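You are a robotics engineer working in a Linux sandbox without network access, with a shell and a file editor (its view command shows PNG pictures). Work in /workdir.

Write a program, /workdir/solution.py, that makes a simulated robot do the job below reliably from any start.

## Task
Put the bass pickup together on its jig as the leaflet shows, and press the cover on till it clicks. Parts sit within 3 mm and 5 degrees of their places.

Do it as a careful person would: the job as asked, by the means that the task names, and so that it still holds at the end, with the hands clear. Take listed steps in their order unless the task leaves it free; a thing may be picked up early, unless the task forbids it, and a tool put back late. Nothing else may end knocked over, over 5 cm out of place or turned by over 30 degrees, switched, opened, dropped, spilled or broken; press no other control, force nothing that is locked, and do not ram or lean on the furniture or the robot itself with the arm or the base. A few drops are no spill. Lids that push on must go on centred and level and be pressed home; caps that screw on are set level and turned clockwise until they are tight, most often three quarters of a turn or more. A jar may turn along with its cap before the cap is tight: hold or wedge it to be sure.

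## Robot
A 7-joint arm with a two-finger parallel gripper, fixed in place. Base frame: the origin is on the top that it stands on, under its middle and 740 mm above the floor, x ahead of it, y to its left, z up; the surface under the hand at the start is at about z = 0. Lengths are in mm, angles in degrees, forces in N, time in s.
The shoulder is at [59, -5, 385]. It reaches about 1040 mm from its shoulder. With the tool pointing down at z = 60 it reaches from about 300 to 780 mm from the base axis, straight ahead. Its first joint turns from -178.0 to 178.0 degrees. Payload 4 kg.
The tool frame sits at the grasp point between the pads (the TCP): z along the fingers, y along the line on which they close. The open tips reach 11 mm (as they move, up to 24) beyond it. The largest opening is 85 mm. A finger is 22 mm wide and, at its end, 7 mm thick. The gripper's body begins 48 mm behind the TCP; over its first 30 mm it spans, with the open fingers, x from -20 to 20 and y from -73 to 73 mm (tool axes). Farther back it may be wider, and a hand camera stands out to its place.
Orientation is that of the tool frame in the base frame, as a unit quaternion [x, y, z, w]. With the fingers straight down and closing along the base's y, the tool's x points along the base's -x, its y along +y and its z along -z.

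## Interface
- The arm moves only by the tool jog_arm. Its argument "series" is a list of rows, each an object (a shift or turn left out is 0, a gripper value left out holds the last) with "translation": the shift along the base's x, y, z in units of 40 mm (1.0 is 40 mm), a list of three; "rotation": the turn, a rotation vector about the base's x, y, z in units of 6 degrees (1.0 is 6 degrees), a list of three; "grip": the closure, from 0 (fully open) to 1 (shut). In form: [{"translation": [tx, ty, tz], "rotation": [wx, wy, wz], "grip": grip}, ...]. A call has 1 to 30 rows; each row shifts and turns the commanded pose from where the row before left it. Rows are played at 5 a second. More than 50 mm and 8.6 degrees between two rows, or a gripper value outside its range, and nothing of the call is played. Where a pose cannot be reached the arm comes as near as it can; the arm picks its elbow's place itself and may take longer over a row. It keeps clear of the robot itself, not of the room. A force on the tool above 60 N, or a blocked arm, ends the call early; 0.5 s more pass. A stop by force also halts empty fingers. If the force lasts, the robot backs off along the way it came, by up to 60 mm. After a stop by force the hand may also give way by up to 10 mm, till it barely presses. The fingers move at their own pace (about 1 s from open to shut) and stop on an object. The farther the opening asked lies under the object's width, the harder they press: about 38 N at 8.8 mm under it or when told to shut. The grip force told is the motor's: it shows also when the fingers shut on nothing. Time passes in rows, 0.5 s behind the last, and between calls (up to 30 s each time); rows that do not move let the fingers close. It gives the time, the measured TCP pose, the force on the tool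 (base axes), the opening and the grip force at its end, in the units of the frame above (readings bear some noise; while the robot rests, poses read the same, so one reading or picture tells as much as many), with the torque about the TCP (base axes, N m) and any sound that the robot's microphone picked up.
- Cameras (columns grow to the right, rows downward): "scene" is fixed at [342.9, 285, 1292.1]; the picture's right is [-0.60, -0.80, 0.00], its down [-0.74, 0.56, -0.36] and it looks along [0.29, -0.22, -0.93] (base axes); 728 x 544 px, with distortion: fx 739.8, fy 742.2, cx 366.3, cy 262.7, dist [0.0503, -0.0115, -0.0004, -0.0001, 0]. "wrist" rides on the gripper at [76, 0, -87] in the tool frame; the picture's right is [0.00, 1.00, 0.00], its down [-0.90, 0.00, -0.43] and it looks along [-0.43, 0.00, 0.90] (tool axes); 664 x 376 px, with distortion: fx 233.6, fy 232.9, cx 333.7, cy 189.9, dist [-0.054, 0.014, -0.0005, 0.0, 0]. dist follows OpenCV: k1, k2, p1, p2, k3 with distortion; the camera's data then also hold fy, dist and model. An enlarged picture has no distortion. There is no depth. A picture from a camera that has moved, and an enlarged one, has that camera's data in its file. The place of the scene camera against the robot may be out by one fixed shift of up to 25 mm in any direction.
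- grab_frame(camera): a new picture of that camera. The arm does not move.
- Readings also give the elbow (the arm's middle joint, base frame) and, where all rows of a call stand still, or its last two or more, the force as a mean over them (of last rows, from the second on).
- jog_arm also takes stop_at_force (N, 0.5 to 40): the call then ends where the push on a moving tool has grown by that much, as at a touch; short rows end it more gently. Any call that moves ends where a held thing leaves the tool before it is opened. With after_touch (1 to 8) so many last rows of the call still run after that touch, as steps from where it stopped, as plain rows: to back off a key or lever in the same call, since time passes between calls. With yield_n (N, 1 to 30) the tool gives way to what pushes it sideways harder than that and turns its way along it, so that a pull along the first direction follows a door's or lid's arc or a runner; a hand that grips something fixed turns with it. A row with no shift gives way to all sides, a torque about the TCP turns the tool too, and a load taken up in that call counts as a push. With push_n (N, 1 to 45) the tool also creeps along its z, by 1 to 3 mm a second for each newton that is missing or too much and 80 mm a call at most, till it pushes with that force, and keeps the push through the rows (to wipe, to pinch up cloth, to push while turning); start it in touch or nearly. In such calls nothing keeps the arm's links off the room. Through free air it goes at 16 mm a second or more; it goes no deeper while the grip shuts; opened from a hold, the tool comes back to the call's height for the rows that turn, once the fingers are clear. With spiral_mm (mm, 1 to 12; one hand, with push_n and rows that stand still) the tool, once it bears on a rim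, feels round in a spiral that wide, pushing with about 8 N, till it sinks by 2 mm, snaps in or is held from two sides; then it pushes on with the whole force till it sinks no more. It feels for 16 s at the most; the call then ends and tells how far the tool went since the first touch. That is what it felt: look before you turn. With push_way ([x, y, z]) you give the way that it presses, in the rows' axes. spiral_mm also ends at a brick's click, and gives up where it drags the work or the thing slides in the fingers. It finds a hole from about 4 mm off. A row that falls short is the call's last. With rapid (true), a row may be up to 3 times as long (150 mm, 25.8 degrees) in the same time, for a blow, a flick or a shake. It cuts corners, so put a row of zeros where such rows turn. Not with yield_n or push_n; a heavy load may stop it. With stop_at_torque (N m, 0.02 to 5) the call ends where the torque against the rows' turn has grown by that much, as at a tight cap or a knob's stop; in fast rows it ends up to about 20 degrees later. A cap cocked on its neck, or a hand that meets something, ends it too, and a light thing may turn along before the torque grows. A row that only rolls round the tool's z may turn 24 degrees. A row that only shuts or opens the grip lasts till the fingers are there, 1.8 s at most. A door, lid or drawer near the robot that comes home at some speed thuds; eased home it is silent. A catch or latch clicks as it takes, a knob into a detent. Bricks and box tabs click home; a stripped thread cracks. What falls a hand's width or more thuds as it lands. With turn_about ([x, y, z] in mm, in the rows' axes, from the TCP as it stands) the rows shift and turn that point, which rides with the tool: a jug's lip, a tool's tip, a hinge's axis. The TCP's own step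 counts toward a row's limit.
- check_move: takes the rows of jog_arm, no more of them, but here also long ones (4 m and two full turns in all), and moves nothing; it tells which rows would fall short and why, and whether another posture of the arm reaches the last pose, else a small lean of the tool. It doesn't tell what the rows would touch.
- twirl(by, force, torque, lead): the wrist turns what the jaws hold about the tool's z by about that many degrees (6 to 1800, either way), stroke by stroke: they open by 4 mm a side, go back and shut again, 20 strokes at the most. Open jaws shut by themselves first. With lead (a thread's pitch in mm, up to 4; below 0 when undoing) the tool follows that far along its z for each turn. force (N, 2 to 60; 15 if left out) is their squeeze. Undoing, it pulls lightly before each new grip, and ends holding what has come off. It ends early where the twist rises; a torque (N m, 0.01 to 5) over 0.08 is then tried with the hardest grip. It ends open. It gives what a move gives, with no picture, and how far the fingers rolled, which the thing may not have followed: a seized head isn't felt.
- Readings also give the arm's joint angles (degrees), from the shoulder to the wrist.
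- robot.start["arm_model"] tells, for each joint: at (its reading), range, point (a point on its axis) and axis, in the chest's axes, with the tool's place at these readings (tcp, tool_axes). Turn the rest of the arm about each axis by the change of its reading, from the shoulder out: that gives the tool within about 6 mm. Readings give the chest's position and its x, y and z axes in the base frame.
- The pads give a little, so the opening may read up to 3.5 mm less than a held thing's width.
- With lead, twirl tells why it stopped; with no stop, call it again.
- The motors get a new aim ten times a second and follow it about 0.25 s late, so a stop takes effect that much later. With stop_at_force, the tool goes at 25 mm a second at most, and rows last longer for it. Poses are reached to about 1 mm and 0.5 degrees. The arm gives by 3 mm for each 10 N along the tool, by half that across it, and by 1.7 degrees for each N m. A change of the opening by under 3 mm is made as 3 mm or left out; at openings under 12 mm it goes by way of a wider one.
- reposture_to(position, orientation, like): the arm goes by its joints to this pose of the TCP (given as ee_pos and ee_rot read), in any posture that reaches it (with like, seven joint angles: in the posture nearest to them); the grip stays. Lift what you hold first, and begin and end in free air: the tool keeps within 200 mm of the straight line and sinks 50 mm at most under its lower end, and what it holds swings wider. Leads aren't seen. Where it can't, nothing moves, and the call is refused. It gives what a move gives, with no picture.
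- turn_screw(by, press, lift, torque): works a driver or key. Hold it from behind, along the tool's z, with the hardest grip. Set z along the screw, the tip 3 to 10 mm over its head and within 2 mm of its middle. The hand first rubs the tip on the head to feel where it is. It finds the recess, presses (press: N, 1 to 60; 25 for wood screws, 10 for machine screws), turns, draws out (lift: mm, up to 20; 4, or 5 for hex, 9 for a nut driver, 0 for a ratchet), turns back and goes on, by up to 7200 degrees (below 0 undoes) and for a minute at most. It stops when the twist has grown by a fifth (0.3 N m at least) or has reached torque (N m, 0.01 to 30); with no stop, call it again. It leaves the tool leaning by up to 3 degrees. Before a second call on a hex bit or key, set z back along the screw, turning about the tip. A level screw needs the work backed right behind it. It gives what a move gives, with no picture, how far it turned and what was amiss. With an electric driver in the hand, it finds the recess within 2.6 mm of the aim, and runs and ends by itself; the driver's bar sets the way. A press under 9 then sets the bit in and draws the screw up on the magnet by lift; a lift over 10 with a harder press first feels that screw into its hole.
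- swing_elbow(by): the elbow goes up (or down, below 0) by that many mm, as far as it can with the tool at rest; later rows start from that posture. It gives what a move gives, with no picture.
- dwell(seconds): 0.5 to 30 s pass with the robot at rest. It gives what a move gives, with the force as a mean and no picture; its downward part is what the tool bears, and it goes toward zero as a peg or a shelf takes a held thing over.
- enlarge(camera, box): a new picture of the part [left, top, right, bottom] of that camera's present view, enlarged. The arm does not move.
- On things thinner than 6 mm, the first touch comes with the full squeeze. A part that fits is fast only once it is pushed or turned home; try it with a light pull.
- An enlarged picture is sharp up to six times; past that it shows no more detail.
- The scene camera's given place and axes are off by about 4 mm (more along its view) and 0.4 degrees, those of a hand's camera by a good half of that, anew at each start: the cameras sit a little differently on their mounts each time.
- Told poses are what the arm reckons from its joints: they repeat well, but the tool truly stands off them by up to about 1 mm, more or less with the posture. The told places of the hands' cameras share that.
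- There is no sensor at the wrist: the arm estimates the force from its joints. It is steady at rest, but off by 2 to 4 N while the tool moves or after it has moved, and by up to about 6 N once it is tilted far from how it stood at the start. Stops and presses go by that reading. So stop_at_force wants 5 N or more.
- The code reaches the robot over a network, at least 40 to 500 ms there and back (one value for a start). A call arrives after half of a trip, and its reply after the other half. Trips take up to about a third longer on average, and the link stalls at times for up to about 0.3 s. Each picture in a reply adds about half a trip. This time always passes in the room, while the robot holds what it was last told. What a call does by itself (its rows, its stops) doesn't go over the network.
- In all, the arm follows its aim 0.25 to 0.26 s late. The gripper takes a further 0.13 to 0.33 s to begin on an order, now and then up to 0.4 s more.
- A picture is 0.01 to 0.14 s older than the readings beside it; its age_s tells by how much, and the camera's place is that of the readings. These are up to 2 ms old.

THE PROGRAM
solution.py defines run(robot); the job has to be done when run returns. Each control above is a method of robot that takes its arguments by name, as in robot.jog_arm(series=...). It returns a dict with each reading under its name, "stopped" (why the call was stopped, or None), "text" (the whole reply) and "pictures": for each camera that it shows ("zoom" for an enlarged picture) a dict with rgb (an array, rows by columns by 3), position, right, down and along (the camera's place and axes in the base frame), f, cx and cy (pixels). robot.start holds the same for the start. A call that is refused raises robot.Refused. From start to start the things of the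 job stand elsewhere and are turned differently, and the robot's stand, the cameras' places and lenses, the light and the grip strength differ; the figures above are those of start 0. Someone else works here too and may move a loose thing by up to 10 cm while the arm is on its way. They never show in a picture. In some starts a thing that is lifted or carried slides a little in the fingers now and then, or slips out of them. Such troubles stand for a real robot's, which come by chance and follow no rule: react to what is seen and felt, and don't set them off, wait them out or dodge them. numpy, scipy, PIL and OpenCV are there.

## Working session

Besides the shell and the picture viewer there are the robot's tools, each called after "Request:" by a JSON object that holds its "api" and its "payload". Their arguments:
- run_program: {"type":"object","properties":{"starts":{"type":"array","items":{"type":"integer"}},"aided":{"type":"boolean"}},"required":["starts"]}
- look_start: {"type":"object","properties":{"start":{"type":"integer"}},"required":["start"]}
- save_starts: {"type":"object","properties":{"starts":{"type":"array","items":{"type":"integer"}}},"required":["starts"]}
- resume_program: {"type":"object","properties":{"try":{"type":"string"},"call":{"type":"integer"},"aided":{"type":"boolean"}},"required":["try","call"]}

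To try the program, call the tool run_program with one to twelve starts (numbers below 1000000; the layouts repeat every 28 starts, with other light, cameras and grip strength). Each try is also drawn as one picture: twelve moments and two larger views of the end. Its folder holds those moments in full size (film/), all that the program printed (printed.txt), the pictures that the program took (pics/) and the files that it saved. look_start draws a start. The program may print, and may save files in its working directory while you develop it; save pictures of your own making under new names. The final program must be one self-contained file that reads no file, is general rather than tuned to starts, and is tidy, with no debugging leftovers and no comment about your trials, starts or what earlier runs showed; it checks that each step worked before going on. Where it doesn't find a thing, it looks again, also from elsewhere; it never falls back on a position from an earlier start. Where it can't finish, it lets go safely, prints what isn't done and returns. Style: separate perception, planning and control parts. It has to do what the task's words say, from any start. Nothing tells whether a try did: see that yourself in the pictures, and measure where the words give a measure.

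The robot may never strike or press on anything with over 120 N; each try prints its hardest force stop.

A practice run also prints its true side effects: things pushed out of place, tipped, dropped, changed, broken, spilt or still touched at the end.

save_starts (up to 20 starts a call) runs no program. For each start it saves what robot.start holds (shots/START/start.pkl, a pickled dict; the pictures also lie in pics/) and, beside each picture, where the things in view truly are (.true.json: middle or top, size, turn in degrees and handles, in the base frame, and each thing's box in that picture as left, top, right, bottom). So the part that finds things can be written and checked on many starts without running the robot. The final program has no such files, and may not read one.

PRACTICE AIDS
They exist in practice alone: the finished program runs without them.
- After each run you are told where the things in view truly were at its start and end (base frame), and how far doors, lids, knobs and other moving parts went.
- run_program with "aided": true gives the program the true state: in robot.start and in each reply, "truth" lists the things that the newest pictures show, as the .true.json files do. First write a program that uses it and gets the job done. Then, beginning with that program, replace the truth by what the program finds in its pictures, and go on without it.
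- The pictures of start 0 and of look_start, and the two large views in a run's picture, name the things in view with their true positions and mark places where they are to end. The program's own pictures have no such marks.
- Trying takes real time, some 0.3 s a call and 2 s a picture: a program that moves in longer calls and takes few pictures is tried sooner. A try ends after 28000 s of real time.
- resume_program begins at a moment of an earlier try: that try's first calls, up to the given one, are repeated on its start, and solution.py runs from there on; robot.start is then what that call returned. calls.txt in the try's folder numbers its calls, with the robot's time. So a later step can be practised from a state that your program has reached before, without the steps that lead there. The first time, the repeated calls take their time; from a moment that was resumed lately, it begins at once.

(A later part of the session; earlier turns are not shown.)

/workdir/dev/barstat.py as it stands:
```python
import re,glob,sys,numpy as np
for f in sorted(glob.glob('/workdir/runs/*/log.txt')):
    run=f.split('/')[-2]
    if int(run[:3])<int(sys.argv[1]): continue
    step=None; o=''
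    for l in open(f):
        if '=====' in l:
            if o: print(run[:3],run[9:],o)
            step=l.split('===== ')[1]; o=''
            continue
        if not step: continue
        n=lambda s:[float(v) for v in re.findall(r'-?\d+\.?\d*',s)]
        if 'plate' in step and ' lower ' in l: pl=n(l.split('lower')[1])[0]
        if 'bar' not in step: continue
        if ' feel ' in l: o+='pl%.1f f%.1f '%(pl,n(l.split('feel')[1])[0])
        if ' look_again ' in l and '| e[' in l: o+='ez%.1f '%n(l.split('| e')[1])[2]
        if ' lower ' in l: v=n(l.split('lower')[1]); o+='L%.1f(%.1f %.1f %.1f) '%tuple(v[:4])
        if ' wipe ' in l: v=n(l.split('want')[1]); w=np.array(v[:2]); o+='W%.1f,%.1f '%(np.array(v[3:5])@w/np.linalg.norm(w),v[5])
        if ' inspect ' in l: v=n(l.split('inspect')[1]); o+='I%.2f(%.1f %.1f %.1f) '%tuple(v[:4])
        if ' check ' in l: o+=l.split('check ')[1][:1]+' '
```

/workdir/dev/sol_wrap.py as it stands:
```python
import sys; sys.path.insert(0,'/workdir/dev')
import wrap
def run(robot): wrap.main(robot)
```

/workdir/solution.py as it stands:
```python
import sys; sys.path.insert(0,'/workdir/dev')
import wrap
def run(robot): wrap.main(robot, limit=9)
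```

```bash
cd /workdir; cat dev/src/80*.py; cat dev/wrap.py
```

```text
# ======================================================================================
# The job: the steps of the leaflet
# ======================================================================================

@dataclass(frozen=True)
class Step:
    """A part and its seat on something that is already built. Heights count from the seat."""

    title: str
    shape: Shape
    base: Shape
    place: tuple
    entry: float      # where the part first meets what guides it
    ledge: float      # what the fingertips come down on
    play: float       # sideways, within which the part is aimed
    slack: float = 2.5   # sideways, within which it has to be seen in the end


COIL_TOP = BAR_HEIGHT + COIL_HEIGHT
STEPS = [
    Step("base plate on the jig", PLATE, JIG, (0, 0, JIG_TOP), PIN_TOP, 0.0, 0.8),
    *[Step(f"ferrite bar {number}", BAR, PLATE, (0, y, PLATE_THICKNESS), 4.0, 4.0, 0.5, slack=1.7)
      for number, y in enumerate((-POCKET_OFFSET, POCKET_OFFSET), 1)],
    Step("coil on its posts", COIL, PLATE, (0, 0, PLATE_THICKNESS + BAR_HEIGHT), 7.0, 0.0, 0.5),
    *[Step(f"pole piece {number}", POLE, COIL, (x, 0, -BAR_HEIGHT), COIL_TOP, COIL_TOP, 0.4)
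      for number, x in enumerate(POLE_PLACES, 1)],
    Step("cover pressed on", COVER, COIL, (0, 0, -BAR_HEIGHT), POLE_LENGTH, 0.0, 0.5),
]
ATTEMPTS = 12
OVERSHOOT = 2.0                          # by which a move goes on past the touch that it seeks
OFF_KEEPER, OFF_STOP = 1.8, 3.2          # a bar's distances from them as it comes down
AIMS = ((0, 0), (0.7, 0), (-0.7, 0), (0, 0.7), (0, -0.7))


class Job:
    def __init__(self, robot):
        self.arm = Arm(robot)
        self.eyes = Eyes(robot, self.arm)
        self.bench = Bench(self.arm, self.eyes)
        self.to_do = list(STEPS)
        self.grasp = None    # how the hand holds a part
        self.held = None     # that part, with its pose in the tool frame
        self.misses = 0      # grasps that failed in this step

    def base(self, step):
        return next(thing for thing in self.bench.built if thing.shape is step.base)

    def seat(self, step):
        return self.base(step).pose @ pose(step.place)

    def assemble(self):
        self.bench.explore()
        while self.to_do:
            self.install(self.to_do[0])

    def install(self, step):
        """Brings a part to its seat, and takes it up again wherever it ends until it sits there."""
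        self.misses, self.arm.heard_click = 0, False
        for _ in range(ATTEMPTS):
            self.attempt(step)
            self.keep_lucky_falls(step.shape)
            if step not in self.to_do:
                return
        raise Trouble(f"{step.title} failed again and again")

    def attempt(self, step):
        felt_home = False
        try:
            self.fetch(step)
            felt_home = self.grasp.end is not None and self.set_in(step)
            if not felt_home:
                self.park()
        except Trouble as trouble:
            print(f"{step.title}: {trouble}")
            self.put_by()
        part = self.let_go()
        if not part:
            self.bench.survey()
            return
        if distance(part.pose, self.seat(step)) < 50:
            self.check(step, felt_home)
        if self.bench.missing(step.shape):
            self.bench.search(part.middle)
        if felt_home and step in self.to_do and self.bench.missing(step.shape):
            self.tick_off(step, self.seat(step))

    def keep_lucky_falls(self, shape):
        """A part that has fallen into an open seat stays there if it sits well."""
        for step in [step for step in self.to_do if step.shape is shape and shape in (BAR, POLE)]:
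            for part in list(self.bench.loose):
                if part.shape is shape and distance(levelled(part.pose, 0), levelled(self.seat(step), 0)) < 1.5:
                    self.bench.loose.remove(part)
                    if not self.check(step, False) and self.bench.missing(shape):
                        self.bench.loose.append(part)

    def tick_off(self, step, frame):
        self.bench.built.append(Thing(step.shape, levelled(frame, self.seat(step)[2, 3])))
        self.to_do.remove(step)

    def choose(self, step):
        """The best grasp that the arm can reach: straight to the seat, else by a free spot."""
        bench = self.bench
        parts = [part for part in bench.loose if part.kind is step.shape]
        parts = [part for part in parts if bench.on_work(part)] or parts
        direct = sorted((grasp for part in parts
                         for grasp in seating_grasps(part, self.seat(step), bench.solids(part))),
                        key=lambda grasp: grasp.cost)
        detours = (grasp for part in parts
                   for grasp in parking_grasps(part, bench.free_spots(part.middle), bench.solids(part)))
        reachable = filter(self.can_reach, itertools.chain(direct[:6], detours))
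        options = list(itertools.islice(reachable, 2 * self.misses + 1))
        if not options:
            raise Trouble(f"there is no way to take a {step.shape.name}")
        return options[-1]

    def can_reach(self, grasp):
        way = route(self.arm.aim, grasp.tool(APPROACH), hand_load(FULL_OPENING), self.bench.solids())
        return self.arm.can_reach(way[1:-3:max(len(way) // 8, 1)] + way[-2:] + [grasp.tool()])

    def find_grasp(self, step):
        """Goes to a part and measures it there; plans anew if it is not where it was seen."""
        for leeway in (1.0, 1.0, 1.5, 2.0, 3.0, 3.0):
            self.arm.raise_elbow()
            grasp = self.choose(step)
            part = grasp.part
            seen = self.bench.look_again(part, grasp.tool(APPROACH))
            if seen is None:
                self.bench.loose.remove(part)
                self.bench.ghosts.append(part)
                self.bench.search(part.middle)
                continue
            same = (seen.shape is part.shape and distance(seen.pose, part.pose) < 4 * leeway
                    and angle_between(seen.pose, part.pose) < 6 * leeway)
            part.shape, part.pose = seen.shape, seen.pose
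            if same:
                return grasp
        raise Trouble(f"no {step.shape.name} stays where it is seen")

    def fetch(self, step):
        arm, grasp = self.arm, self.find_grasp(step)
        part, grip, up = grasp.part, grasp.grip, grasp.part.pose[:3, 2]
        self.misses += 1
        arm.open_to(grasp.opening)
        arm.home_in(grasp.tool(part.shape.size[2] - min(grip.tip_heights) + 5), up, 0.7)
        if arm.feel(grasp.tool(-grip.sink), up) > 2.0 + grip.sink:
            raise Trouble("the fingers met something on their way down")
        arm.shut()
        self.grasp, self.held = grasp, grasp.held(arm.tool)
        self.bench.loose.remove(part)
        if not grip.width - 1.5 < arm.gap < grip.width + (1.5 if grasp.end is not None else 4):
            arm.open_to(grasp.opening)
            raise Trouble(f"the fingers did not close well on the {part.shape.name}")
        self.misses -= 1
        arm.rise(10)

    def look_at_hold(self, step, bumped):
        """Measures the part in the hand and the work under it in the same pictures."""
        part = Thing(step.shape, self.arm.tool @ self.held.pose)
        both = np.vstack([part.bounds(8), Thing(step.shape, self.seat(step)).bounds(8)])
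        near = both[apply(inverse(self.arm.tool), both)[:, 0] > 0]
        near = np.vstack([near + 14 * self.arm.tool[:3, 0], near - 18 * self.arm.tool[:3, 0]])
        views = [self.eyes.close(np.vstack([both, self.base(step).bounds()])), self.eyes.close(near)]
        tool = views[0].tool
        tips = apply(inverse(self.held.pose), pad_corners(self.grasp.grip.width))[:, 2].min()
        part = fit_in_hand(Thing(step.shape, tool @ self.held.pose), tool, views,
                           step.shape.size[2] - tips, bumped)
        self.held = Thing(part.shape, inverse(tool) @ part.pose, part.match)
        self.bench.measure_work(views, self.base(step), part.solids)

    def tool_over(self, step, height):
        """The tool's pose that holds the part at a height over its seat."""
        return self.seat(step) @ flat_pose(0, 0, height, self.grasp.end) @ inverse(self.held.pose)

    def set_in(self, step):
        """Lowers the held part into its seat; tells whether it went all the way down."""
        arm = self.arm
        for x, y in AIMS:
            self.bench.go(self.tool_over(step, step.entry + 10), self.held.solids)
            self.look_at_hold(step, bumped=(x, y) != AIMS[0])
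            tool = shifted(self.tool_over(step, step.entry + 2.5), self.seat(step)[:3, :3] @ (x, y, 0))
            if {BAR: self.put_bar, COVER: self.put_cover}.get(step.shape, self.put_part)(step, tool):
                return True
            arm.rise(self.tool_over(step, step.entry + 10)[2, 3] - arm.tool[2, 3])
        return False

    def lower(self, step):
        """Goes down till the part or the fingertips touch; gives how far that is from the end."""
        tips = apply(inverse(self.held.pose), pad_corners(self.grasp.grip.width))[:, 2].min()
        return self.arm.feel(self.tool_over(step, max(step.ledge - tips, 0.0) - OVERSHOOT), EZ) - OVERSHOOT

    def put_part(self, step, tool):
        self.arm.home_in(tool, EZ, step.play)
        return self.lower(step) < (4.0 if step.shape in (POLE, COVER) else 1.5)

    def put_bar(self, step, tool):
        """Sets a bar on the pocket's outer rim and wipes it inward till it drops in along the
        keeper; then dips its front end to the floor and slides it up to the stop there."""
        arm, seat = self.arm, self.seat(step)
        outward = np.sign(step.place[1]) * seat[:3, 1]
        forward = np.sign(tool[:3, 0] @ seat[:3, 0]) * seat[:3, 0]
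        arm.home_in(shifted(tool, (OFF_KEEPER - 0.6) * outward - (OFF_STOP - 0.6) * forward), EZ, step.play)
        if self.lower(step) > 4.5:
            return False
        arm.wipe(-(OFF_KEEPER + 1.5 * OVERSHOOT) * outward, 2.5)
        if self.lower(step) > 2.2:
            return False
        tips = apply(arm.tool, tip_reach(BAR_WIDTH) * EZ)
        arm.move([pose(tips, turn(4.5 * np.cross(EZ, forward))) @ shifted(arm.tool, -tips)])
        arm.wipe((OFF_STOP + OVERSHOOT) * forward, 0.8)
        return True

    def put_cover(self, step, tool):
        if not self.put_part(step, tool):
            return False
        for force in (30, 42):
            if not self.arm.heard_click:
                self.arm.press(force, 3)
        return self.arm.heard_click

    def park(self):
        """Sets the held part down on a free spot, so that it can be taken afresh."""
        spots = self.bench.free_spots(self.arm.tool[:3, 3])
        tool = parking_pose(self.held, self.grasp.grip, spots, self.bench.solids())
        if tool is None:
            raise Trouble("there is no free spot to set the part down")
        self.bench.go(raised(tool, 22), self.held.solids)
        self.arm.home_in(raised(tool, 8), EZ, 1.5)
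        self.arm.feel(raised(tool, -5.0), EZ)

    def put_by(self):
        """After a trouble: sets down what the fingers still hold, if that can be done."""
        if self.held and self.arm.closure == 1 and self.arm.gap > 3:
            with contextlib.suppress(Trouble):
                self.arm.rise(15)
                self.park()

    def let_go(self):
        """Opens the hand and takes it up; gives the part where the hand had it last."""
        part = self.held and Thing(self.held.shape, self.arm.tool @ self.held.pose)
        if part:
            self.arm.open_to(self.grasp.grip.openings[-1])
        self.held = self.grasp = None
        self.arm.rise(APPROACH)
        self.arm.open_to(FULL_OPENING)
        return part

    def inspect(self, step):
        """Measures the work and what lies at the step's seat."""
        bench, part = self.bench, Thing(step.shape, self.seat(step))
        station = self.arm.aim
        if distance(station, part.pose) > 110 or not self.eyes.faces(part.middle):
            station = viewpoint(part.middle, part.pose[2, 3] + 85)
        station = raised_clear(station, hand_load(FULL_OPENING), bench.solids() + part.solids, 14.0)
        views = bench.look_round(np.vstack([part.bounds(14), self.base(step).bounds()]), station)
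        bench.measure_work(views, self.base(step), part.solids)
        seat, hiders = self.seat(step), bench.screens() if step.shape is not COVER else []
        if step.shape is POLE:
            guesses = [Thing(POLE, raised(seat, height)) for height in (0, 4, 9)]
            return best_fit(guesses, views, (0.5, 0.5, 4, 0.1, 0.1, 0.1), 3.0, 0.65, hiders=hiders)
        part = fit(Thing(step.shape, seat), views, (2, 2, 2, 2, 2, 2), 4.0, seat[:3, :3], hiders)
        guesses = [Thing(step.shape, seat @ pose(shift * EX)) for shift in (0, -0.8, 0.8)]
        level = best_fit(guesses, views, (2, 2, 0.3, 0.01, 0.01, 2), 1.6, 0.9, seat[:3, :3], hiders)
        return level if level.match > part.match - (0.15 if step.shape is BAR else 0.08) else part

    def check(self, step, felt_home):
        """Looks whether the part sits in its place. If it lies askew there, it counts as loose."""
        least_match, most_height = (0.45, 2.3) if felt_home else (0.7, 1.2)
        for _ in range(2):
            part, seat = self.inspect(step), self.seat(step)
            off = np.abs(part.bounds() - Thing(step.shape, seat).bounds()).max(0)
            in_line = part.match > least_match and np.hypot(*off[:2]) < (step.slack if felt_home else 1.2)
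            if step.shape is not POLE or not in_line or off[2] < 1.5:
                break
            self.push_down(part, seat)
        seated = in_line and off[2] < most_height and (step.shape is not COVER or self.arm.heard_click)
        if seated:
            self.tick_off(step, part.pose)
        elif part.match > 0.8:
            self.bench.loose.append(part)
        return seated

    def push_down(self, pole, seat):
        """Pushes a pole piece that stands high in its hole home with the shut fingertips."""
        ends = [seat @ pose(POLE_LENGTH * EZ, turn((0, 0, end)) @ DOWN) @ pose(-tip_reach(0) * EZ)
                for end in ACROSS]
        tool = min(ends, key=lambda end: angle_between(end, self.arm.aim))
        self.arm.shut()
        self.bench.go(raised(tool, pole.pose[2, 3] - seat[2, 3] + 20))
        self.arm.home_in(raised(tool, pole.pose[2, 3] - seat[2, 3] + 4), EZ, 1.0)
        self.arm.feel(raised(tool, -1.5), EZ)
        self.let_go()

    def withdraw(self):
        """Leaves the hand empty and well clear of the work."""
        self.put_by()
        with contextlib.suppress(Trouble):
            self.let_go()
            self.arm.rise(max(200 - self.arm.tool[2, 3], 0))


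def run(robot):
    job = Job(robot)
    try:
        job.assemble()
    except (Trouble, robot.Refused) as trouble:
        print(f"Stopped: {trouble}. Not done: {', '.join(step.title for step in job.to_do)}.")
    job.withdraw()
"""Development wrapper: records all calls, logs fits and errors against the truth."""
import sys,pickle,time,traceback,os,glob
sys.path.insert(0,'/workdir/dev')
import numpy as np, sol
from sol import *
np.set_printoptions(suppress=True,precision=2,linewidth=220)
N={'pickup base plate':PLATE,'ferrite bar':BAR,'pole piece':POLE,'wound coil':COIL,'pickup cover':COVER,'drilled block':BLOCK,'parts rest':REST,'leaflet':LEAFLET}
SH={s.name:s for s in(JIG,PLATE,BAR,COIL,POLE,COVER,REST,BLOCK,LEAFLET,BAR_ON_EDGE,LYING_POLE)}
class Rec:
    def __init__(s,robot):
        s.r=robot; s.start=robot.start; s.Refused=robot.Refused; s.calls=[]; s.truth=robot.start.get('truth'); s.f=open('log.txt','w'); s.clock=0; s.fits=[]; s.states={}; s.drop=None
    def __getattr__(s,name):
        def call(**k):
            try: r=getattr(s.r,name)(**k)
            except s.Refused as e:
                s.calls.append((name,k,e.args)); s.log('REFUSED',name,e); raise
            s.calls.append((name,k,r)); s.clock=r.get('clock',s.clock)
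            if r.get('truth'): s.truth=r['truth']
            t=r.get('text','')
            if name not in('check_move','swing_elbow') and not ('changed by' in (r.get('stopped') or '') and k.get('stop_at_force')==8 and 'heard' not in t) and (r.get('stopped') or 'out of reach' in t or 'heard' in t): s.log('EVENT',name,str(r.get('stopped'))[:50],'|',r.get('ee_pos'),' ; '.join(l for l in t.split('\n') if l.startswith('heard') or 'out of reach' in l)[:100])
            return r
        return call
    def log(s,*a): print('%3d %4.0f'%(len(s.calls),s.clock),*a,file=s.f,flush=True)
    def alltruth(s): return [t for c in s.calls if isinstance(c[2],dict) for t in c[2].get('truth',[])]+(s.start.get('truth') or [])
    def save(s): pickle.dump((s.start,s.calls),open('rec.pkl','wb')); pickle.dump(s.fits,open('fits.pkl','wb')); pickle.dump(s.states,open('states.pkl','wb'))
def near(t,truth):
    c=[k for k in truth or [] if N.get(k['name']) is t.kind and t.shape is not LEAFLET]
    return min(c,key=lambda k:np.linalg.norm(t.middle-k['centre'])) if c else None
def desc(t,truth=None):
    o='%s %s y%.0f t%.1f m%.2f'%(t.shape.name,t.pose[:3,3].round(1),yaw_of(t.pose),tilt_of(t.pose),t.match); k=near(t,truth)
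    if k: o+=' | e%s y%.0f t%d %s'%((t.middle-k['centre']).round(1),wrap(yaw_of(t.pose)-k['yaw'],180),k['tilt'],k['foot_top_z'])
    return o
def trace(rec,owner,name,fmt,pre=None):
    f=getattr(owner,name); f=getattr(f,'orig',f)
    def g(*a,**k):
        if pre: pre(*a,**k)
        r=f(*a,**k); m=fmt(r,*a,**k)
        if m: rec.log(name,m)
        return r
    g.orig=f; setattr(owner,name,g)
def rel(p): return '%s r%s'%(p[:3,3].round(2),turn_vector(p[:3,:3]).round(1))
def pack(ts): return [(t.shape.name,t.pose.copy(),t.match) for t in ts]
def unpack(ts): return [Thing(SH[n],p.copy(),m) for n,p,m in ts]
def state(b): return dict(built=pack(b.built),fixtures=pack(b.fixtures),loose=pack(b.loose),ghosts=pack(b.ghosts),mat=b.mat,outline=b.outline,mount=b.eyes.mount,n=b.soundings)
def restore(b,s):
    for k in('built','fixtures','loose','ghosts'): setattr(b,k,unpack(s[k]))
    b.mat=s['mat']; b.outline=s.get('outline',np.float32([[-2e3,-2e3],[2e3,-2e3],[2e3,2e3],[-2e3,2e3]])); b.eyes.mount=s['mount']; b.soundings=s.get('n',1)
def instrument(rec):
    def snap(b,tag): rec.states[len(rec.calls)]=dict(state(b),tag=tag)
    short=lambda ts:' '.join('%s(%d,%d,%d t%d m%.2f)'%(t.shape.name[:4],*t.pose[:3,3],tilt_of(t.pose),t.match) for t in ts)
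    trace(rec,Eyes,'calibrate',lambda r,e: 'match %.2f %s'%(r,rel(inverse(e.told_mount)@e.mount))+(np.save('mount.npy',e.mount) or ''))
    trace(rec,sol,'find_leaflet',lambda r,top,v: '%d views '%len(v)+' '.join('%s y%.1f m%.2f s%.2f'%(apply(t.pose,(0,148.5,0)).round(),yaw_of(t.pose),t.match,sheet_scores(top,[t.pose])[0]) for t in r)+' | '+str([(k['centre'],k['yaw']) for k in rec.alltruth() if k['name']=='leaflet'][-1:]))
    trace(rec,Bench,'survey',lambda r,b,*a,**k: 'mat %d '%len(b.mat)+short(b.things))
    trace(rec,Bench,'_find_parts',lambda *a:None,lambda b,*a: snap(b,('find',a[1],a[2],len(a[0]))))
    trace(rec,Bench,'look_again',lambda r,b,p,*a: 'GONE '+desc(p,rec.truth) if r is None else desc(r,rec.truth)+' mv %.1f'%distance(r.pose,p.pose))
    trace(rec,Job,'choose',lambda r,j,s,*a: '%s grip %d end %s cost %.1f open %d polar %s'%(r.part.shape.name,GRIPS[r.part.shape].index(r.grip),r.end,r.cost,r.opening,polar(r.tool()).round()))
    trace(rec,Arm,'shut',lambda r,a: 'gap %.1f force %s'%(a.gap,a.reply['finger_force']))
    trace(rec,Arm,'feel',lambda r,a,g,*x,**k: None if any(f.name=='lower' for f in traceback.extract_stack()) else '%.1f off %s F %s'%(r,(a.tool[:3,3]-g[:3,3]).round(1)[:2],a.reply['wrist_force']))
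    trace(rec,Arm,'wipe',lambda r,a,sh,d: 'want %s went %s F %s'%(sh.round(1),(a.tool[:3,3]-rec.p0).round(1),a.reply['wrist_force']),lambda a,*x: setattr(rec,'p0',a.tool[:3,3].copy()))
    trace(rec,Job,'lower',lambda r,j,s: '%.1f at %s'%(r,rel(inverse(j.seat(s))@j.arm.tool@j.held.pose@spin((0,0,-j.grasp.end)))))
    trace(rec,Arm,'press',lambda r,a,*x,**k: '%s z %.1f F %s'%(a.heard_click,a.tool[2,3],a.reply['wrist_force']))
    trace(rec,Job,'park',lambda r,j: '%s'%polar(j.arm.tool).round())
    def ff(r,things,views,*a,**k):
        if len(views)<=3 and views[0].focal>240 and hasattr(views[0],'tool') and things[0].shape.name!='pads':
            rec.fits.append((len(rec.calls),[(t.shape.name,r[0]@t.pose) for t in things],r[1]))
    trace(rec,sol,'fit_motion',ff)
    trace(rec,Job,'install',lambda r,j,s: None,lambda j,s: (snap(j.bench,'install'),rec.log('=====',s.title)))
    work=lambda j:' '.join('%s%s'%(k['name'].split()[-1][:3],[int(v) for v in k['foot_top_z']]) for k in rec.truth or [] if np.hypot(*(j.bench.jig.pose[:2,3]-k['centre'][:2]))<45)
    trace(rec,Job,'inspect',lambda r,j,s: 'm%.2f %s'%(r.match,rel(inverse(j.seat(s))@r.pose)))
    trace(rec,Job,'check',lambda r,j,s,f: '%s '%r+work(j))
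    trace(rec,Bench,'search',lambda r,b,p: '%s -> '%p.round()+'; '.join(desc(t,rec.truth) for t in b.loose if np.linalg.norm(t.middle-p)<110 and t.kind is rec.step.shape))
    trace(rec,Job,'fetch',lambda *a:None,lambda j,s: setattr(rec,'step',s))
    def inhand(r,j,s,**k):
        m=Thing(s.shape,j.arm.tool@j.held.pose); k=near(m,rec.truth); d=j.held.pose@inverse(rec.before.pose)
        o='m%.2f d%s r%s'%(j.held.match,(j.held.middle-rec.before.middle).round(1),turn_vector(d[:3,:3]).round(1))
        if k: o+=' | exy %s foot %.1f vs %s t%d'%(((m.middle-k['centre'])@j.arm.tool[:3,:3])[:2].round(1),m.bounds()[:,2].min(),k['foot_top_z'],k['tilt'])
        return o
    trace(rec,Job,'look_at_hold',inhand,lambda j,s,**k: setattr(rec,'before',j.held))
class Enough(BaseException): pass
def inject(rec,drops):
    """Practice only: lets go of a part on its way. drops: step title -> list of (share of the way, extra shift)."""
    f=Job.set_in
    def g(j,step):
        todo=drops.get(step.title)
        if not todo: return f(j,step)
        d=todo.pop(0); a=j.arm
        goal=j.tool_over(step,step.entry+10)
        if np.isscalar(d):
            way=route(a.aim,goal,hand_load(a.gap)+j.held.solids,j.bench.solids(),9.0); n=max(int(len(way)*d),2)
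            a.move(way[:n],15); step_=way[min(n,len(way)-1)][:3,3]-way[n-1][:3,3]; v=unit(step_)*12
        else:
            j.bench.go(pose(j.seat(step)[:3,:3]@np.array(d[:3],float))@goal@spin(d[3:] or (0,0,0)),j.held.solids); v=np.zeros(3)
        a.closure=max(0,1-(a.gap+14)/85.2); a.move([shifted(a.aim,v*3)],14); a.open_to(a.gap+5); a.closure=1.0; a.gap=0
        raise Trouble('DROPPED')
    Job.set_in=g
def main(robot,limit=99,resume=None,drops=None,until=None,explore_only=False):
    rec=Rec(robot); instrument(rec); n=[0]
    if drops: inject(rec,{k:list(v) for k,v in drops.items()})
    def pr(*a):
        print(*a); rec.log('PRINT',*a); n[0]+=1
        if n[0]>limit: raise Enough()
    sol.print=pr
    if resume:
        s=pickle.load(open(f'/workdir/runs/{resume[0]}/states.pkl','rb'))[resume[1]]; np.save('mount.npy',s['mount'])
        def assemble(j):
            restore(j.bench,s); j.to_do=j.to_do[len(j.bench.built)-1:until]
            while j.to_do: j.install(j.to_do[0])
        Job.assemble=assemble
    if explore_only:
        def assemble(j):
            j.bench.explore(); rec.states[len(rec.calls)]=dict(state(j.bench),tag='install')
            for t in j.bench.things: rec.log('THING',desc(t,rec.alltruth()))
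            print('missing',[s.name for s in PARTS if j.bench.missing(s)],'ghosts',len(j.bench.ghosts))
        Job.assemble=assemble
    try: sol.run(rec)
    except Enough: pass
    except Exception: rec.log(traceback.format_exc()[-900:]); print('CRASH')
    rec.save()
```

Request:
{"api": "run_program", "payload": {"starts": [38,37,40], "aided": true}}

```text
start 38: the program ran to its end; ended at 563 s after 371 calls; force stops 0; side effects: none; picture: runs/037_start38/film.png
truly, at the start (base frame, mm): pickup base plate middle [433.0, 513.0, 9.0], turned 70.0 degrees; ferrite bar middle [625.0, 577.0, 18.0], turned -133.0 degrees; ferrite bar middle [596.0, 604.0, 18.0], turned -133.0 degrees; pole piece middle [371.0, 418.0, 13.0], turned 17.0 degrees; pole piece middle [478.0, 214.0, 13.0], turned 139.0 degrees; pole piece middle [352.0, 253.0, 13.0], turned -153.0 degrees; pole piece middle [380.0, 321.0, 13.0], turned 116.0 degrees; wound coil middle [460.0, 394.0, 7.0], turned 7.0 degrees; pickup cover middle [380.0, 144.0, 12.0], turned 130.0 degrees; drilled block middle [311.0, 346.0, 7.0], turned -135.0 degrees
truly, at the end (base frame, mm): pickup base plate middle [555.0, 357.0, 29.0], turned 45.0 degrees; pole piece middle [575.0, 377.0, 35.0], turned 11.0 degrees; pole piece middle [548.0, 350.0, 35.0], turned 141.0 degrees; pole piece middle [562.0, 363.0, 35.0], turned -146.0 degrees; pole piece middle [534.0, 337.0, 35.0], turned 127.0 degrees; wound coil middle [555.0, 356.0, 37.0], turned 45.0 degrees; pickup cover middle [555.0, 357.0, 34.0], turned -136.0 degrees; leaflet middle [755.0, 236.0, 133.0], turned -144.0 degrees; parts rest middle [636.0, 566.0, 8.0], turned -133.0 degrees; drilled block middle [311.0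, 346.0, 7.0], turned -135.0 degrees

start 37: the program ran to its end; ended at 569 s after 383 calls; force stops 0; side effects: none; picture: runs/037_start37/film.png
truly, at the start (base frame, mm): pickup base plate middle [692.0, -46.0, 9.0], turned 161.0 degrees; ferrite bar middle [848.0, -27.0, 18.0], turned 175.0 degrees; ferrite bar middle [851.0, 13.0, 18.0], turned 175.0 degrees; pole piece middle [321.0, -23.0, 13.0], turned -169.0 degrees; pole piece middle [654.0, 41.0, 13.0], turned 33.0 degrees; pole piece middle [360.0, 64.0, 13.0], turned 97.0 degrees; pole piece middle [559.0, 18.0, 13.0], turned -138.0 degrees; wound coil middle [531.0, -45.0, 7.0], turned -159.0 degrees; pickup cover middle [287.0, -128.0, 12.0], turned -60.0 degrees; drilled block middle [465.0, 25.0, 7.0], turned 180.0 degrees; leaflet middle [683.0, -354.0, 133.0], turned -170.0 degrees; parts rest middle [847.0, -42.0, 8.0], turned 175.0 degrees
truly, at the end (base frame, mm): pickup base plate middle [645.0, -140.0, 29.0], turned 180.0 degrees; pole piece middle [674.0, -140.0, 35.0], turned -169.0 degrees; pole piece middle [655.0, -140.0, 35.0], turned 34.0 degrees; pole piece middle [636.0, -140.0, 35.0], turned 78.0 degrees; pole piece middle [617.0, -140.0, 35.0], turned -149.0 degrees; wound coil middle [646.0, -140.0, 37.0], turned 180.0 degrees; pickup cover middle [645.0, -140.0, 34.0], turned 0.0 degrees; leaflet middle [683.0, -354.0, 133.0], turned -170.0 degrees; parts rest middle [846.0, -42.0, 8.0], turned 175.0 degrees; drilled block middle [465.0, 25.0, 7.0], turned 180.0 degrees

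start 40: the program ran to its end; ended at 652 s after 426 calls; force stops 0; side effects: none; picture: runs/037_start40/film.png
truly, at the start (base frame, mm): pickup base plate middle [629.0, -27.0, 9.0], turned -123.0 degrees; ferrite bar middle [794.0, 4.0, 18.0], turned -176.0 degrees; ferrite bar middle [791.0, 44.0, 18.0], turned -176.0 degrees; pole piece middle [514.0, -83.0, 13.0], turned -130.0 degrees; pole piece middle [547.0, 50.0, 13.0], turned -106.0 degrees; pole piece middle [451.0, -103.0, 13.0], turned 62.0 degrees; pole piece middle [547.0, -19.0, 13.0], turned -152.0 degrees; wound coil middle [386.0, -122.0, 7.0], turned 125.0 degrees; pickup cover middle [468.0, -209.0, 12.0], turned 179.0 degrees; drilled block middle [415.0, 25.0, 7.0], turned 180.0 degrees
truly, at the end (base frame, mm): pickup base plate middle [595.0, -140.0, 29.0], turned 180.0 degrees; pole piece middle [623.0, -141.0, 35.0], turned -56.0 degrees; pole piece middle [605.0, -140.0, 35.0], turned -100.0 degrees; pole piece middle [567.0, -140.0, 35.0], turned 79.0 degrees; pole piece middle [586.0, -140.0, 35.0], turned -145.0 degrees; wound coil middle [595.0, -141.0, 37.0], turned 180.0 degrees; pickup cover middle [595.0, -140.0, 34.0], turned 180.0 degrees; leaflet middle [648.0, -384.0, 133.0], turned -172.0 degrees; parts rest middle [795.0, -11.0, 8.0], turned -176.0 degrees; drilled block middle [415.0, 25.0, 7.0], turned 180.0 degrees
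base plate on the jig: the part slipped out of the fingers
```

```bash
cd /workdir; for r in 037_start38 037_start37 037_start40; do echo "## $r"; grep -E "PRINT|search|GONE|check |park|REFUSED|EVENT|survey" runs/$r/log.txt | cut -c1-220; done; python3 dev/barstat.py 37
```

```text
## 037_start38
 26   69 survey mat 228 jig(555,357,0 t0 m0.92) leaf(699,314,1 t62 m0.93) part(636,568,0 t0 m1.00) dril(311,347,0 t0 m0.74) base(434,514,0 t0 m0.93) coil(461,394,0 t0 m0.77) cove(379,145,0 t0 m0.96) ferr(597,604,13 t0 m1
 66  127 check True pla[20, 37]
110  186 check True pla[20, 37] bar[22, 30]
148  239 check True pla[20, 37] bar[22, 30] bar[22, 30]
182  287 check True pla[20, 37] bar[22, 30] bar[22, 30] coi[30, 44]
219  338 check True pla[20, 37] bar[22, 30] bar[22, 30] pie[22, 48] coi[30, 44]
253  388 check True pla[20, 37] bar[22, 30] bar[22, 30] pie[22, 48] pie[22, 48] coi[30, 44]
293  444 check True pla[20, 37] bar[22, 30] bar[22, 30] pie[22, 48] pie[22, 48] pie[22, 48] coi[30, 44]
327  492 check True pla[20, 37] bar[22, 30] bar[22, 30] pie[22, 48] pie[22, 48] pie[22, 48] pie[22, 48] coi[30, 44]
356  540 EVENT jog_arm None | [556.4, 357.1, 53.1] heard: snap
367  556 check True pla[20, 37] bar[22, 30] bar[22, 30] pie[22, 48] pie[22, 48] pie[22, 48] pie[22, 48] coi[30, 44] cov[22, 47]
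## 037_start37
 27   72 survey mat 265 jig(646,-139,0 t0 m0.95) leaf(668,-259,1 t62 m0.95) part(848,-40,0 t0 m0.70) dril(467,25,0 t0 m0.70) base(694,-45,0 t0 m0.92) coil(533,-45,0 t0 m0.81) cove(287,-127,0 t0 m0.93) ferr(853,12,13 t0 m
 73  134 check True pla[20, 37]
111  187 check True pla[20, 37] bar[22, 30]
155  244 check True pla[20, 37] bar[22, 30] bar[22, 30]
189  288 check True pla[20, 37] bar[22, 30] bar[22, 30] coi[30, 44]
223  336 check True pla[20, 37] bar[22, 30] bar[22, 30] pie[22, 48] coi[30, 44]
264  396 check True pla[20, 37] bar[22, 30] bar[22, 30] pie[22, 48] pie[22, 48] coi[30, 44]
304  448 check True pla[20, 37] bar[22, 30] bar[22, 30] pie[22, 48] pie[22, 48] pie[22, 48] coi[30, 44]
342  505 check True pla[20, 37] bar[22, 30] bar[22, 30] pie[22, 48] pie[22, 48] pie[22, 48] pie[22, 48] coi[30, 44]
368  548 EVENT jog_arm None | [646.3, -141.0, 52.5] heard: snap
379  562 check True pla[20, 37] bar[22, 30] bar[22, 30] pie[22, 48] pie[22, 48] pie[22, 48] pie[22, 48] coi[30, 44] cov[22, 47]
## 037_start40
 24   71 survey mat 239 jig(595,-140,0 t0 m0.97) leaf(635,-290,1 t62 m0.94) part(796,-11,0 t0 m0.79) dril(415,24,0 t0 m0.64) base(629,-27,0 t0 m0.93) coil(387,-122,0 t0 m0.71) cove(467,-210,0 t0 m0.83) ferr(791,42,13 t0 
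 47  111 EVENT jog_arm stopped in row 18: the held thing left the tool; t | [602.9, -125.2, 66.8] 
 47  111 PRINT base plate on the jig: the part slipped out of the fingers
 58  127 check False pla[20, 37]
 67  139 search [ 603. -125.   44.] -> base plate [ 609.6 -106.    20. ] y18 t0.5 m0.98 | e[ 0.6 -1.  -6. ] y0 t0 [20.0, 37.0]
104  189 check True pla[20, 37]
148  251 check True pla[20, 37] bar[22, 30]
186  306 check True pla[20, 37] bar[22, 30] bar[22, 30]
226  363 check True pla[20, 37] bar[22, 30] bar[22, 30] coi[30, 44]
263  416 check True pla[20, 37] bar[22, 30] bar[22, 30] pie[22, 48] coi[30, 44]
300  467 check True pla[20, 37] bar[22, 30] bar[22, 30] pie[22, 48] pie[22, 48] coi[30, 44]
343  526 check True pla[20, 37] bar[22, 30] bar[22, 30] pie[22, 48] pie[22, 48] pie[22, 48] coi[30, 44]
387  592 check True pla[20, 37] bar[22, 30] bar[22, 30] pie[22, 48] pie[22, 48] pie[22, 48] pie[22, 48] coi[30, 44]
411  630 EVENT jog_arm None | [595.3, -141.2, 52.4] heard: snap
422  645 check True pla[20, 37] bar[22, 30] bar[22, 30] pie[22, 48] pie[22, 48] pie[22, 48] pie[22, 48] coi[30, 44] cov[22, 47]
037 37 ez0.1 pl0.2 f0.1 L1.7(-1.8 -1.0 2.6) W1.7,-1.0 L0.5(-1.0 0.6 1.4) W1.1,0.1 I0.83(0.2 -0.3 0.1) T 
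037 37 ez0.3 pl0.2 f-0.4 L1.2(-2.1 1.3 2.8) W2.5,-0.6 L0.5(-1.2 -1.2 2.1) W2.1,0.2 I0.92(0.4 -0.5 -0.2) T 
037 38 ez0.6 pl-0.0 f0.2 L1.5(-2.3 -1.4 2.8) W2.1,-1.1 L0.3(-1.0 0.6 1.6) W1.7,0.0 I0.87(0.5 -0.4 0.2) T 
037 38 ez0.4 pl-0.0 f-1.2 L1.7(-2.1 1.5 2.9) W2.5,-1.0 L0.6(-0.9 -1.0 1.9) W1.1,-0.1 I0.90(-0.6 -0.3 -0.2) T 
037 40 ez-0.0 pl0.0 f-0.2 L1.3(-1.8 -1.3 2.2) W2.2,-0.9 L0.2(-1.2 0.8 1.1) W1.9,0.1 I0.79(0.7 -0.2 0.1) T 
037 40 ez0.3 pl0.0 f0.4 L2.2(-2.1 1.1 3.1) W2.4,-1.4 L0.6(-1.5 -1.1 1.5) W2.5,-0.8 I0.92(0.5 -0.6 -0.1) T 
```

View /workdir/runs/037_start37/film.png

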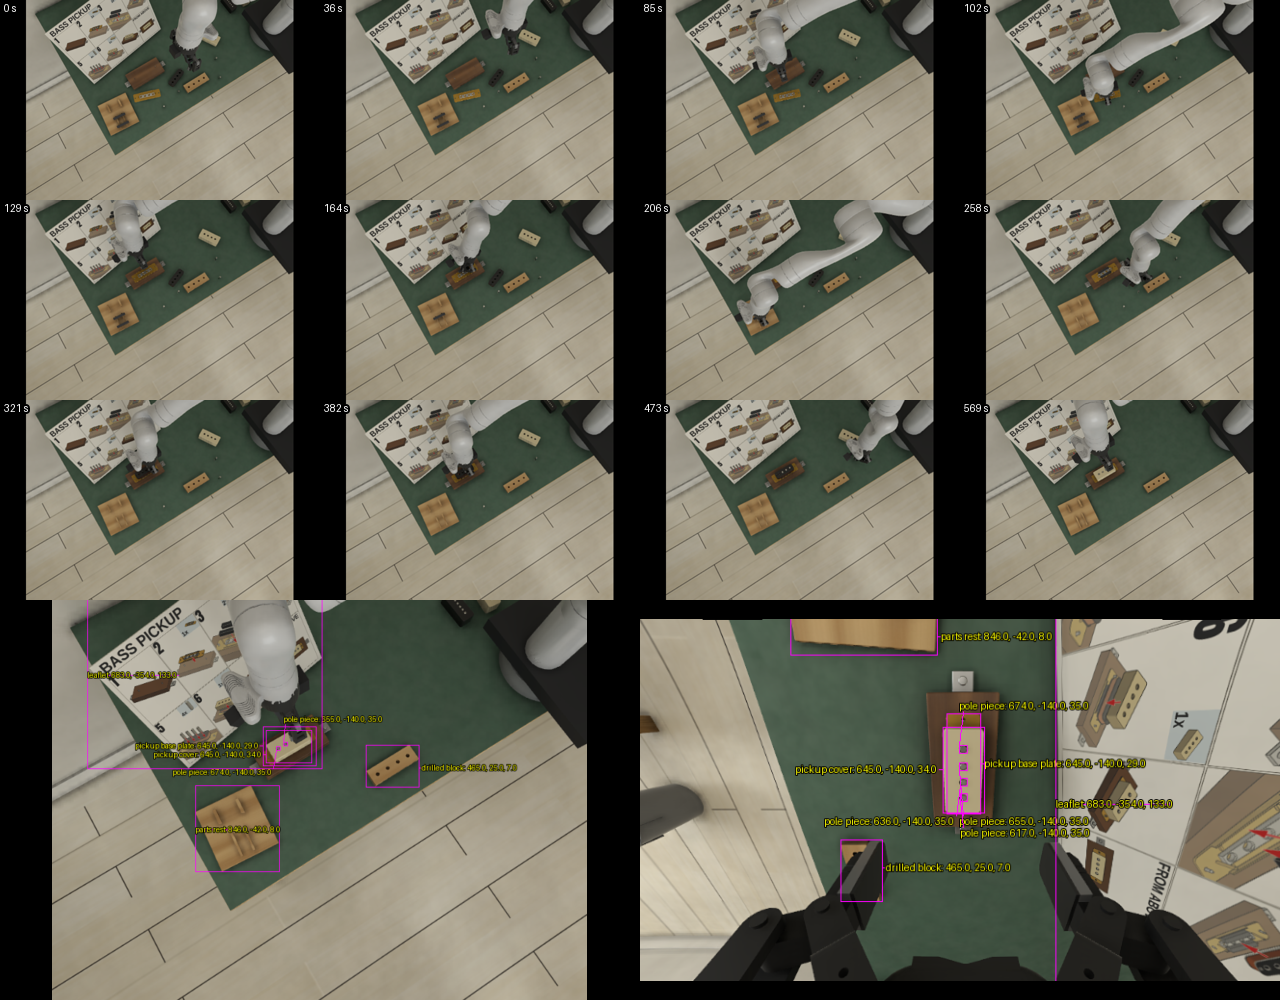

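```bash
cd /workdir; cp solution.py dev/sol_wrap.py; cp dev/sol.py solution.py; cp -r dev/src dev/src_v5; ls v | head -50
```

```text
a.png
b.png
leaf.png
m0.png
m1.png
parts.png
```

Request:
{"api": "run_program", "payload": {"starts": [58,59,60,61]}}

```text
start 58: the program ran to its end; ended at 699 s after 417 calls; force stops 0; side effects: none; picture: runs/038_start58/film.png
truly, at the start (base frame, mm): pickup base plate middle [688.0, 2.0, 9.0], turned 128.0 degrees; ferrite bar middle [835.0, 26.0, 18.0], turned -174.0 degrees; ferrite bar middle [831.0, 66.0, 18.0], turned -174.0 degrees; pole piece middle [393.0, 28.0, 13.0], turned -28.0 degrees; pole piece middle [556.0, 66.0, 13.0], turned -69.0 degrees; pole piece middle [509.0, -192.0, 13.0], turned -126.0 degrees; pole piece middle [421.0, -208.0, 13.0], turned 153.0 degrees; wound coil middle [584.0, -36.0, 7.0], turned 167.0 degrees; pickup cover middle [383.0, -119.0, 12.0], turned 170.0 degrees; drilled block middle [482.0, 58.0, 7.0], turned 173.0 degrees; leaflet middle [684.0, -345.0, 133.0], turned -174.0 degrees; parts rest middle [837.0, 11.0, 8.0], turned -174.0 degrees
truly, at the end (base frame, mm): pickup base plate middle [645.0, -140.0, 29.0], turned 180.0 degrees; pole piece middle [636.0, -140.0, 35.0], turned -34.0 degrees; pole piece middle [674.0, -140.0, 35.0], turned -76.0 degrees; pole piece middle [655.0, -140.0, 35.0], turned -102.0 degrees; pole piece middle [617.0, -140.0, 35.0], turned -165.0 degrees; wound coil middle [645.0, -140.0, 37.0], turned 180.0 degrees; pickup cover middle [645.0, -140.0, 34.0], turned 180.0 degrees; leaflet middle [684.0, -345.0, 133.0], turned -174.0 degrees; parts rest middle [837.0, 11.0, 8.0], turned -174.0 degrees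; drilled block middle [482.0, 58.0, 7.0], turned 173.0 degrees
ferrite bar 2: the part slipped out of the fingers

start 59: the program ran to its end; ended at 812 s after 415 calls; force stops 0; side effects: none; picture: runs/038_start59/film.png
truly, at the start (base frame, mm): pickup base plate middle [606.0, 88.0, 13.0], turned -33.0 degrees; ferrite bar middle [723.0, 44.0, 18.0], turned 163.0 degrees; ferrite bar middle [735.0, 82.0, 18.0], turned 163.0 degrees; pole piece middle [563.0, -28.0, 13.0], turned -55.0 degrees; pole piece middle [327.0, 51.0, 13.0], turned -37.0 degrees; pole piece middle [449.0, 4.0, 13.0], turned -109.0 degrees; pole piece middle [592.0, -156.0, 13.0], turned 165.0 degrees; wound coil middle [559.0, 70.0, 7.0], turned -28.0 degrees; pickup cover middle [388.0, -156.0, 12.0], turned 52.0 degrees; leaflet middle [559.0, -335.0, 133.0], turned -177.0 degrees; parts rest middle [719.0, 29.0, 8.0], turned 163.0 degrees; drilled block middle [415.0, 75.0, 7.0], turned 180.0 degrees
truly, at the end (base frame, mm): pickup base plate middle [595.0, -90.0, 29.0], turned 0.0 degrees; pole piece middle [624.0, -90.0, 35.0], turned 9.0 degrees; pole piece middle [586.0, -90.0, 35.0], turned -56.0 degrees; pole piece middle [567.0, -90.0, 35.0], turned -100.0 degrees; pole piece middle [605.0, -90.0, 35.0], turned -125.0 degrees; wound coil middle [595.0, -90.0, 37.0], turned 0.0 degrees; pickup cover middle [595.0, -90.0, 34.0], turned 0.0 degrees; parts rest middle [719.0, 29.0, 8.0], turned 163.0 degrees; leaflet middle [559.0, -335.0, 133.0], turned -177.0 degrees; drilled block middle [415.0, 75.0, 7.0], turned 180.0 degrees
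base plate on the jig: the fingers did not close well on the base plate

start 60: the program ran to its end; ended at 685 s after 386 calls; force stops 0; side effects: none; picture: runs/038_start60/film.png
truly, at the start (base frame, mm): pickup base plate middle [411.0, 466.0, 9.0], turned -49.0 degrees; ferrite bar middle [584.0, 615.0, 18.0], turned -134.0 degrees; ferrite bar middle [555.0, 643.0, 18.0], turned -134.0 degrees; pole piece middle [505.0, 531.0, 13.0], turned -147.0 degrees; pole piece middle [323.0, 118.0, 13.0], turned 125.0 degrees; pole piece middle [227.0, 290.0, 13.0], turned -138.0 degrees; pole piece middle [319.0, 179.0, 13.0], turned 142.0 degrees; wound coil middle [354.0, 255.0, 7.0], turned 10.0 degrees; pickup cover middle [460.0, 197.0, 12.0], turned 9.0 degrees; leaflet middle [668.0, 135.0, 133.0], turned -140.0 degrees; black pickup middle [233.0, -85.0, 13.0], turned -133.0 degrees
truly, at the end (base frame, mm): pickup base plate middle [555.0, 357.0, 29.0], turned -135.0 degrees; pole piece middle [562.0, 364.0, 35.0], turned -145.0 degrees; pole piece middle [576.0, 377.0, 35.0], turned 147.0 degrees; pole piece middle [535.0, 337.0, 35.0], turned -147.0 degrees; pole piece middle [549.0, 351.0, 35.0], turned 153.0 degrees; wound coil middle [555.0, 357.0, 37.0], turned 45.0 degrees; pickup cover middle [555.0, 357.0, 34.0], turned 45.0 degrees; leaflet middle [668.0, 135.0, 133.0], turned -140.0 degrees; drilled block middle [311.0, 346.0, 7.0], turned -135.0 degrees; parts rest middle [594.0, 605.0, 8.0], turned -134.0 degrees

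start 61: the program ran to its end; ended at 721 s after 396 calls; force stops 1, the hardest at 60 N; side effects: none; picture: runs/038_start61/film.png
truly, at the start (base frame, mm): pickup base plate middle [400.0, -419.0, 9.0], turned 54.0 degrees; ferrite bar middle [491.0, -486.0, 18.0], turned 136.0 degrees; ferrite bar middle [519.0, -457.0, 18.0], turned 136.0 degrees; pole piece middle [295.0, -399.0, 13.0], turned 143.0 degrees; pole piece middle [168.0, -214.0, 13.0], turned -28.0 degrees; pole piece middle [461.0, -347.0, 13.0], turned 126.0 degrees; pole piece middle [124.0, -239.0, 13.0], turned 160.0 degrees; wound coil middle [326.0, -330.0, 7.0], turned -43.0 degrees; pickup cover middle [25.0, -280.0, 12.0], turned -46.0 degrees; leaflet middle [163.0, -607.0, 133.0], turned 144.0 degrees; drilled block middle [240.0, -205.0, 7.0], turned 135.0 degrees
truly, at the end (base frame, mm): pickup base plate middle [252.0, -449.0, 29.0], turned 135.0 degrees; pole piece middle [258.0, -456.0, 35.0], turned -157.0 degrees; pole piece middle [232.0, -429.0, 35.0], turned -11.0 degrees; pole piece middle [272.0, -469.0, 35.0], turned 124.0 degrees; pole piece middle [245.0, -442.0, 35.0], turned -169.0 degrees; wound coil middle [252.0, -449.0, 37.0], turned -45.0 degrees; pickup cover middle [252.0, -449.0, 34.0], turned -45.0 degrees; leaflet middle [163.0, -607.0, 133.0], turned 144.0 degrees; parts rest middle [480.0, -496.0, 8.0], turned 136.0 degrees; drilled block middle [240.0, -205.0, 7.0], turned 135.0 degrees
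```

```bash
cd /workdir; ls runs/038_start61 runs/038_start61/pics | head -20; cat runs/038_start61/printed.txt; grep -n -i -E "stop|force" runs/038_start61/calls.txt | head -20; head -c 1500 runs/038_start61/calls.txt; cat dev/calls.py; cat dev/rpics.py
```

```text
runs/038_start61:
calls.txt
film
film.png
pics
printed.txt
solution.py

runs/038_start61/pics:
000_scene.json
000_scene.png
000_wrist.json
000_wrist.png
001_wrist.json
001_wrist.png
007_zoom.json
007_zoom.png
009_wrist.json
009_wrist.png
012_wrist.json
1 0.2 s grab_frame
2 4.0 s jog_arm
3 9.3 s reposture_to
4 15.5 s jog_arm
5 15.8 s enlarge
6 17.9 s jog_arm
7 18.2 s grab_frame
8 22.8 s jog_arm
9 23.1 s grab_frame
10 26.9 s jog_arm
11 27.2 s grab_frame
12 34.1 s jog_arm
13 34.4 s grab_frame
14 38.6 s jog_arm
15 38.9 s grab_frame
16 43.0 s jog_arm
17 43.3 s grab_frame
18 47.5 s jog_arm
19 47.8 s grab_frame
20 71.3 s jog_arm
21 73.7 s jog_arm
22 74.0 s enlarge
23 79.2 s jog_arm
24 79.5 s enlarge
25 85.2 s jog_arm
26 85.5 s enlarge
27 92.7 s jog_arm
28 93.7 s jog_arm
29 94.0 s enlarge
30 99.1 s jog_arm
31 99.4 s enlarge
32 103.0 s jog_arm
33 103.2 s enlarge
34 106.0 s jog_arm
35 106.3 s enlarge
36 107.2 s check_move
37 114.0 s jog_arm
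38 115.0 s jog_arm
39 115.3 s enlarge
40 118.8 s jog_arm
41 119.1 s enlarge
42 121.8 s jog_arm
43 122.1 s enlarge
44 124.5 s jog_arm
45 125.5 s jog_arm
46 127.3 s jog_arm
47 128.5 s jog_arm
48 129.7 s jog_arm
49 131.5 s jog_arm
50 133.1 s jog_arm
51 134.0 s jog_arm
52 135.2 s jog_arm
53 142.1 s jog_arm
54 144.7 s jog_arm
55 145.0 s enlarge
56 145.4 s enlarge
57 146.8 s jog_arm
58 148.0 s jog_arm
59 149.2 s jog_arm
60 150.4 s jog_arm
61 151.7 s jog_arm
62 152.8 s jog_arm
63 154.6 s jog_arm
64 156.4 s jog_arm
65 157.4 s jog_arm
66 159.2 s jog_arm
67 161.3 s jog_arm
68 162.3 s jog_arm
69 164.9 s jog_arm
70 165.2 s enlarge
71 168.9 s jog_arm
72 169.2 s enlarge
73 172.2 s jog_arm
74 172.4 s enlarge
75 173.4 s check_move
76 178.4 s jog_arm
77 178.7 s enlarge
78 182.2 s jog_arm
79 182.5 s enlarge
80 185.import sys,pickle,glob,numpy as np
d=glob.glob(f'/workdir/runs/{sys.argv[1]}*')[0]; st,calls=pickle.load(open(d+'/rec.pkl','rb'))
for a in sys.argv[2:]:
    lo,_,hi=a.partition('-')
    for i in range(int(lo),int(hi or lo)+1):
        n,k,r=calls[i-1]
        if not isinstance(r,dict) or 'ee_pos' not in r or n in('enlarge','grab_frame','check_move'): print(i,n); continue
        print(i,n,len(k.get('series',[])),'g%.2f'%k['series'][-1].get('grip',-1) if 'series' in k else '',r['clock'],r['ee_pos'],'gap',r['finger_gap'],r['finger_force'],'F',r['wrist_force'],(r['stopped'] or '')[:60])
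"""Views from the pictures that a plain run saved."""
import sys,json; sys.path.insert(0,'/workdir/dev')
from rp import *
def picture(f):
    j=json.load(open(f[:-4]+'.json')); j['rgb']=cv2.imread(f)[...,::-1].copy(); return j
def views(run,mount=None):
    d=glob.glob(f'/workdir/runs/{run}*')[0]; return {int(os.path.basename(f)[:3]):f for f in sorted(glob.glob(d+'/pics/*.png')) if 'scene' not in f}
class Replay:
    """Eyes for saved pictures; the tool's pose follows from the told mount."""
    def __init__(s,run):
        s.F=views(run); d=os.path.dirname(s.F[1]); 
        s.mount=s.told=pose((76,0,-87),Rotation.from_matrix(np.array([[0,1,0],[-.9,0,-.43],[-.43,0,.9]]).T).as_matrix())
    def view(s,i,gap=85.2):
        v=View(picture(s.F[i])); v.tool=v.pose@inverse(s.told); v.pose=v.tool@s.mount; v.hiders=[(v.tool,b) for b in finger_blocks(gap)]; return v
    def calibrate(s,i):
        v=s.view(i); v.pose,v.hiders=s.told,[]; pads=pads_shape(85.2); fits=[]
        for shift in itertools.product((0,-3.5,3.5),repeat=3):
            m,q=fit_motion([Thing(pads,pose(shift))],[v],(9,9,9,2,2,2),2.5,pivot=v.eye+shift); fits.append((q,m@pose(shift)))
            if q>.9: break
        q,m=max(fits,key=lambda e:e[0]); s.mount=inverse(m)@s.told; return q
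```

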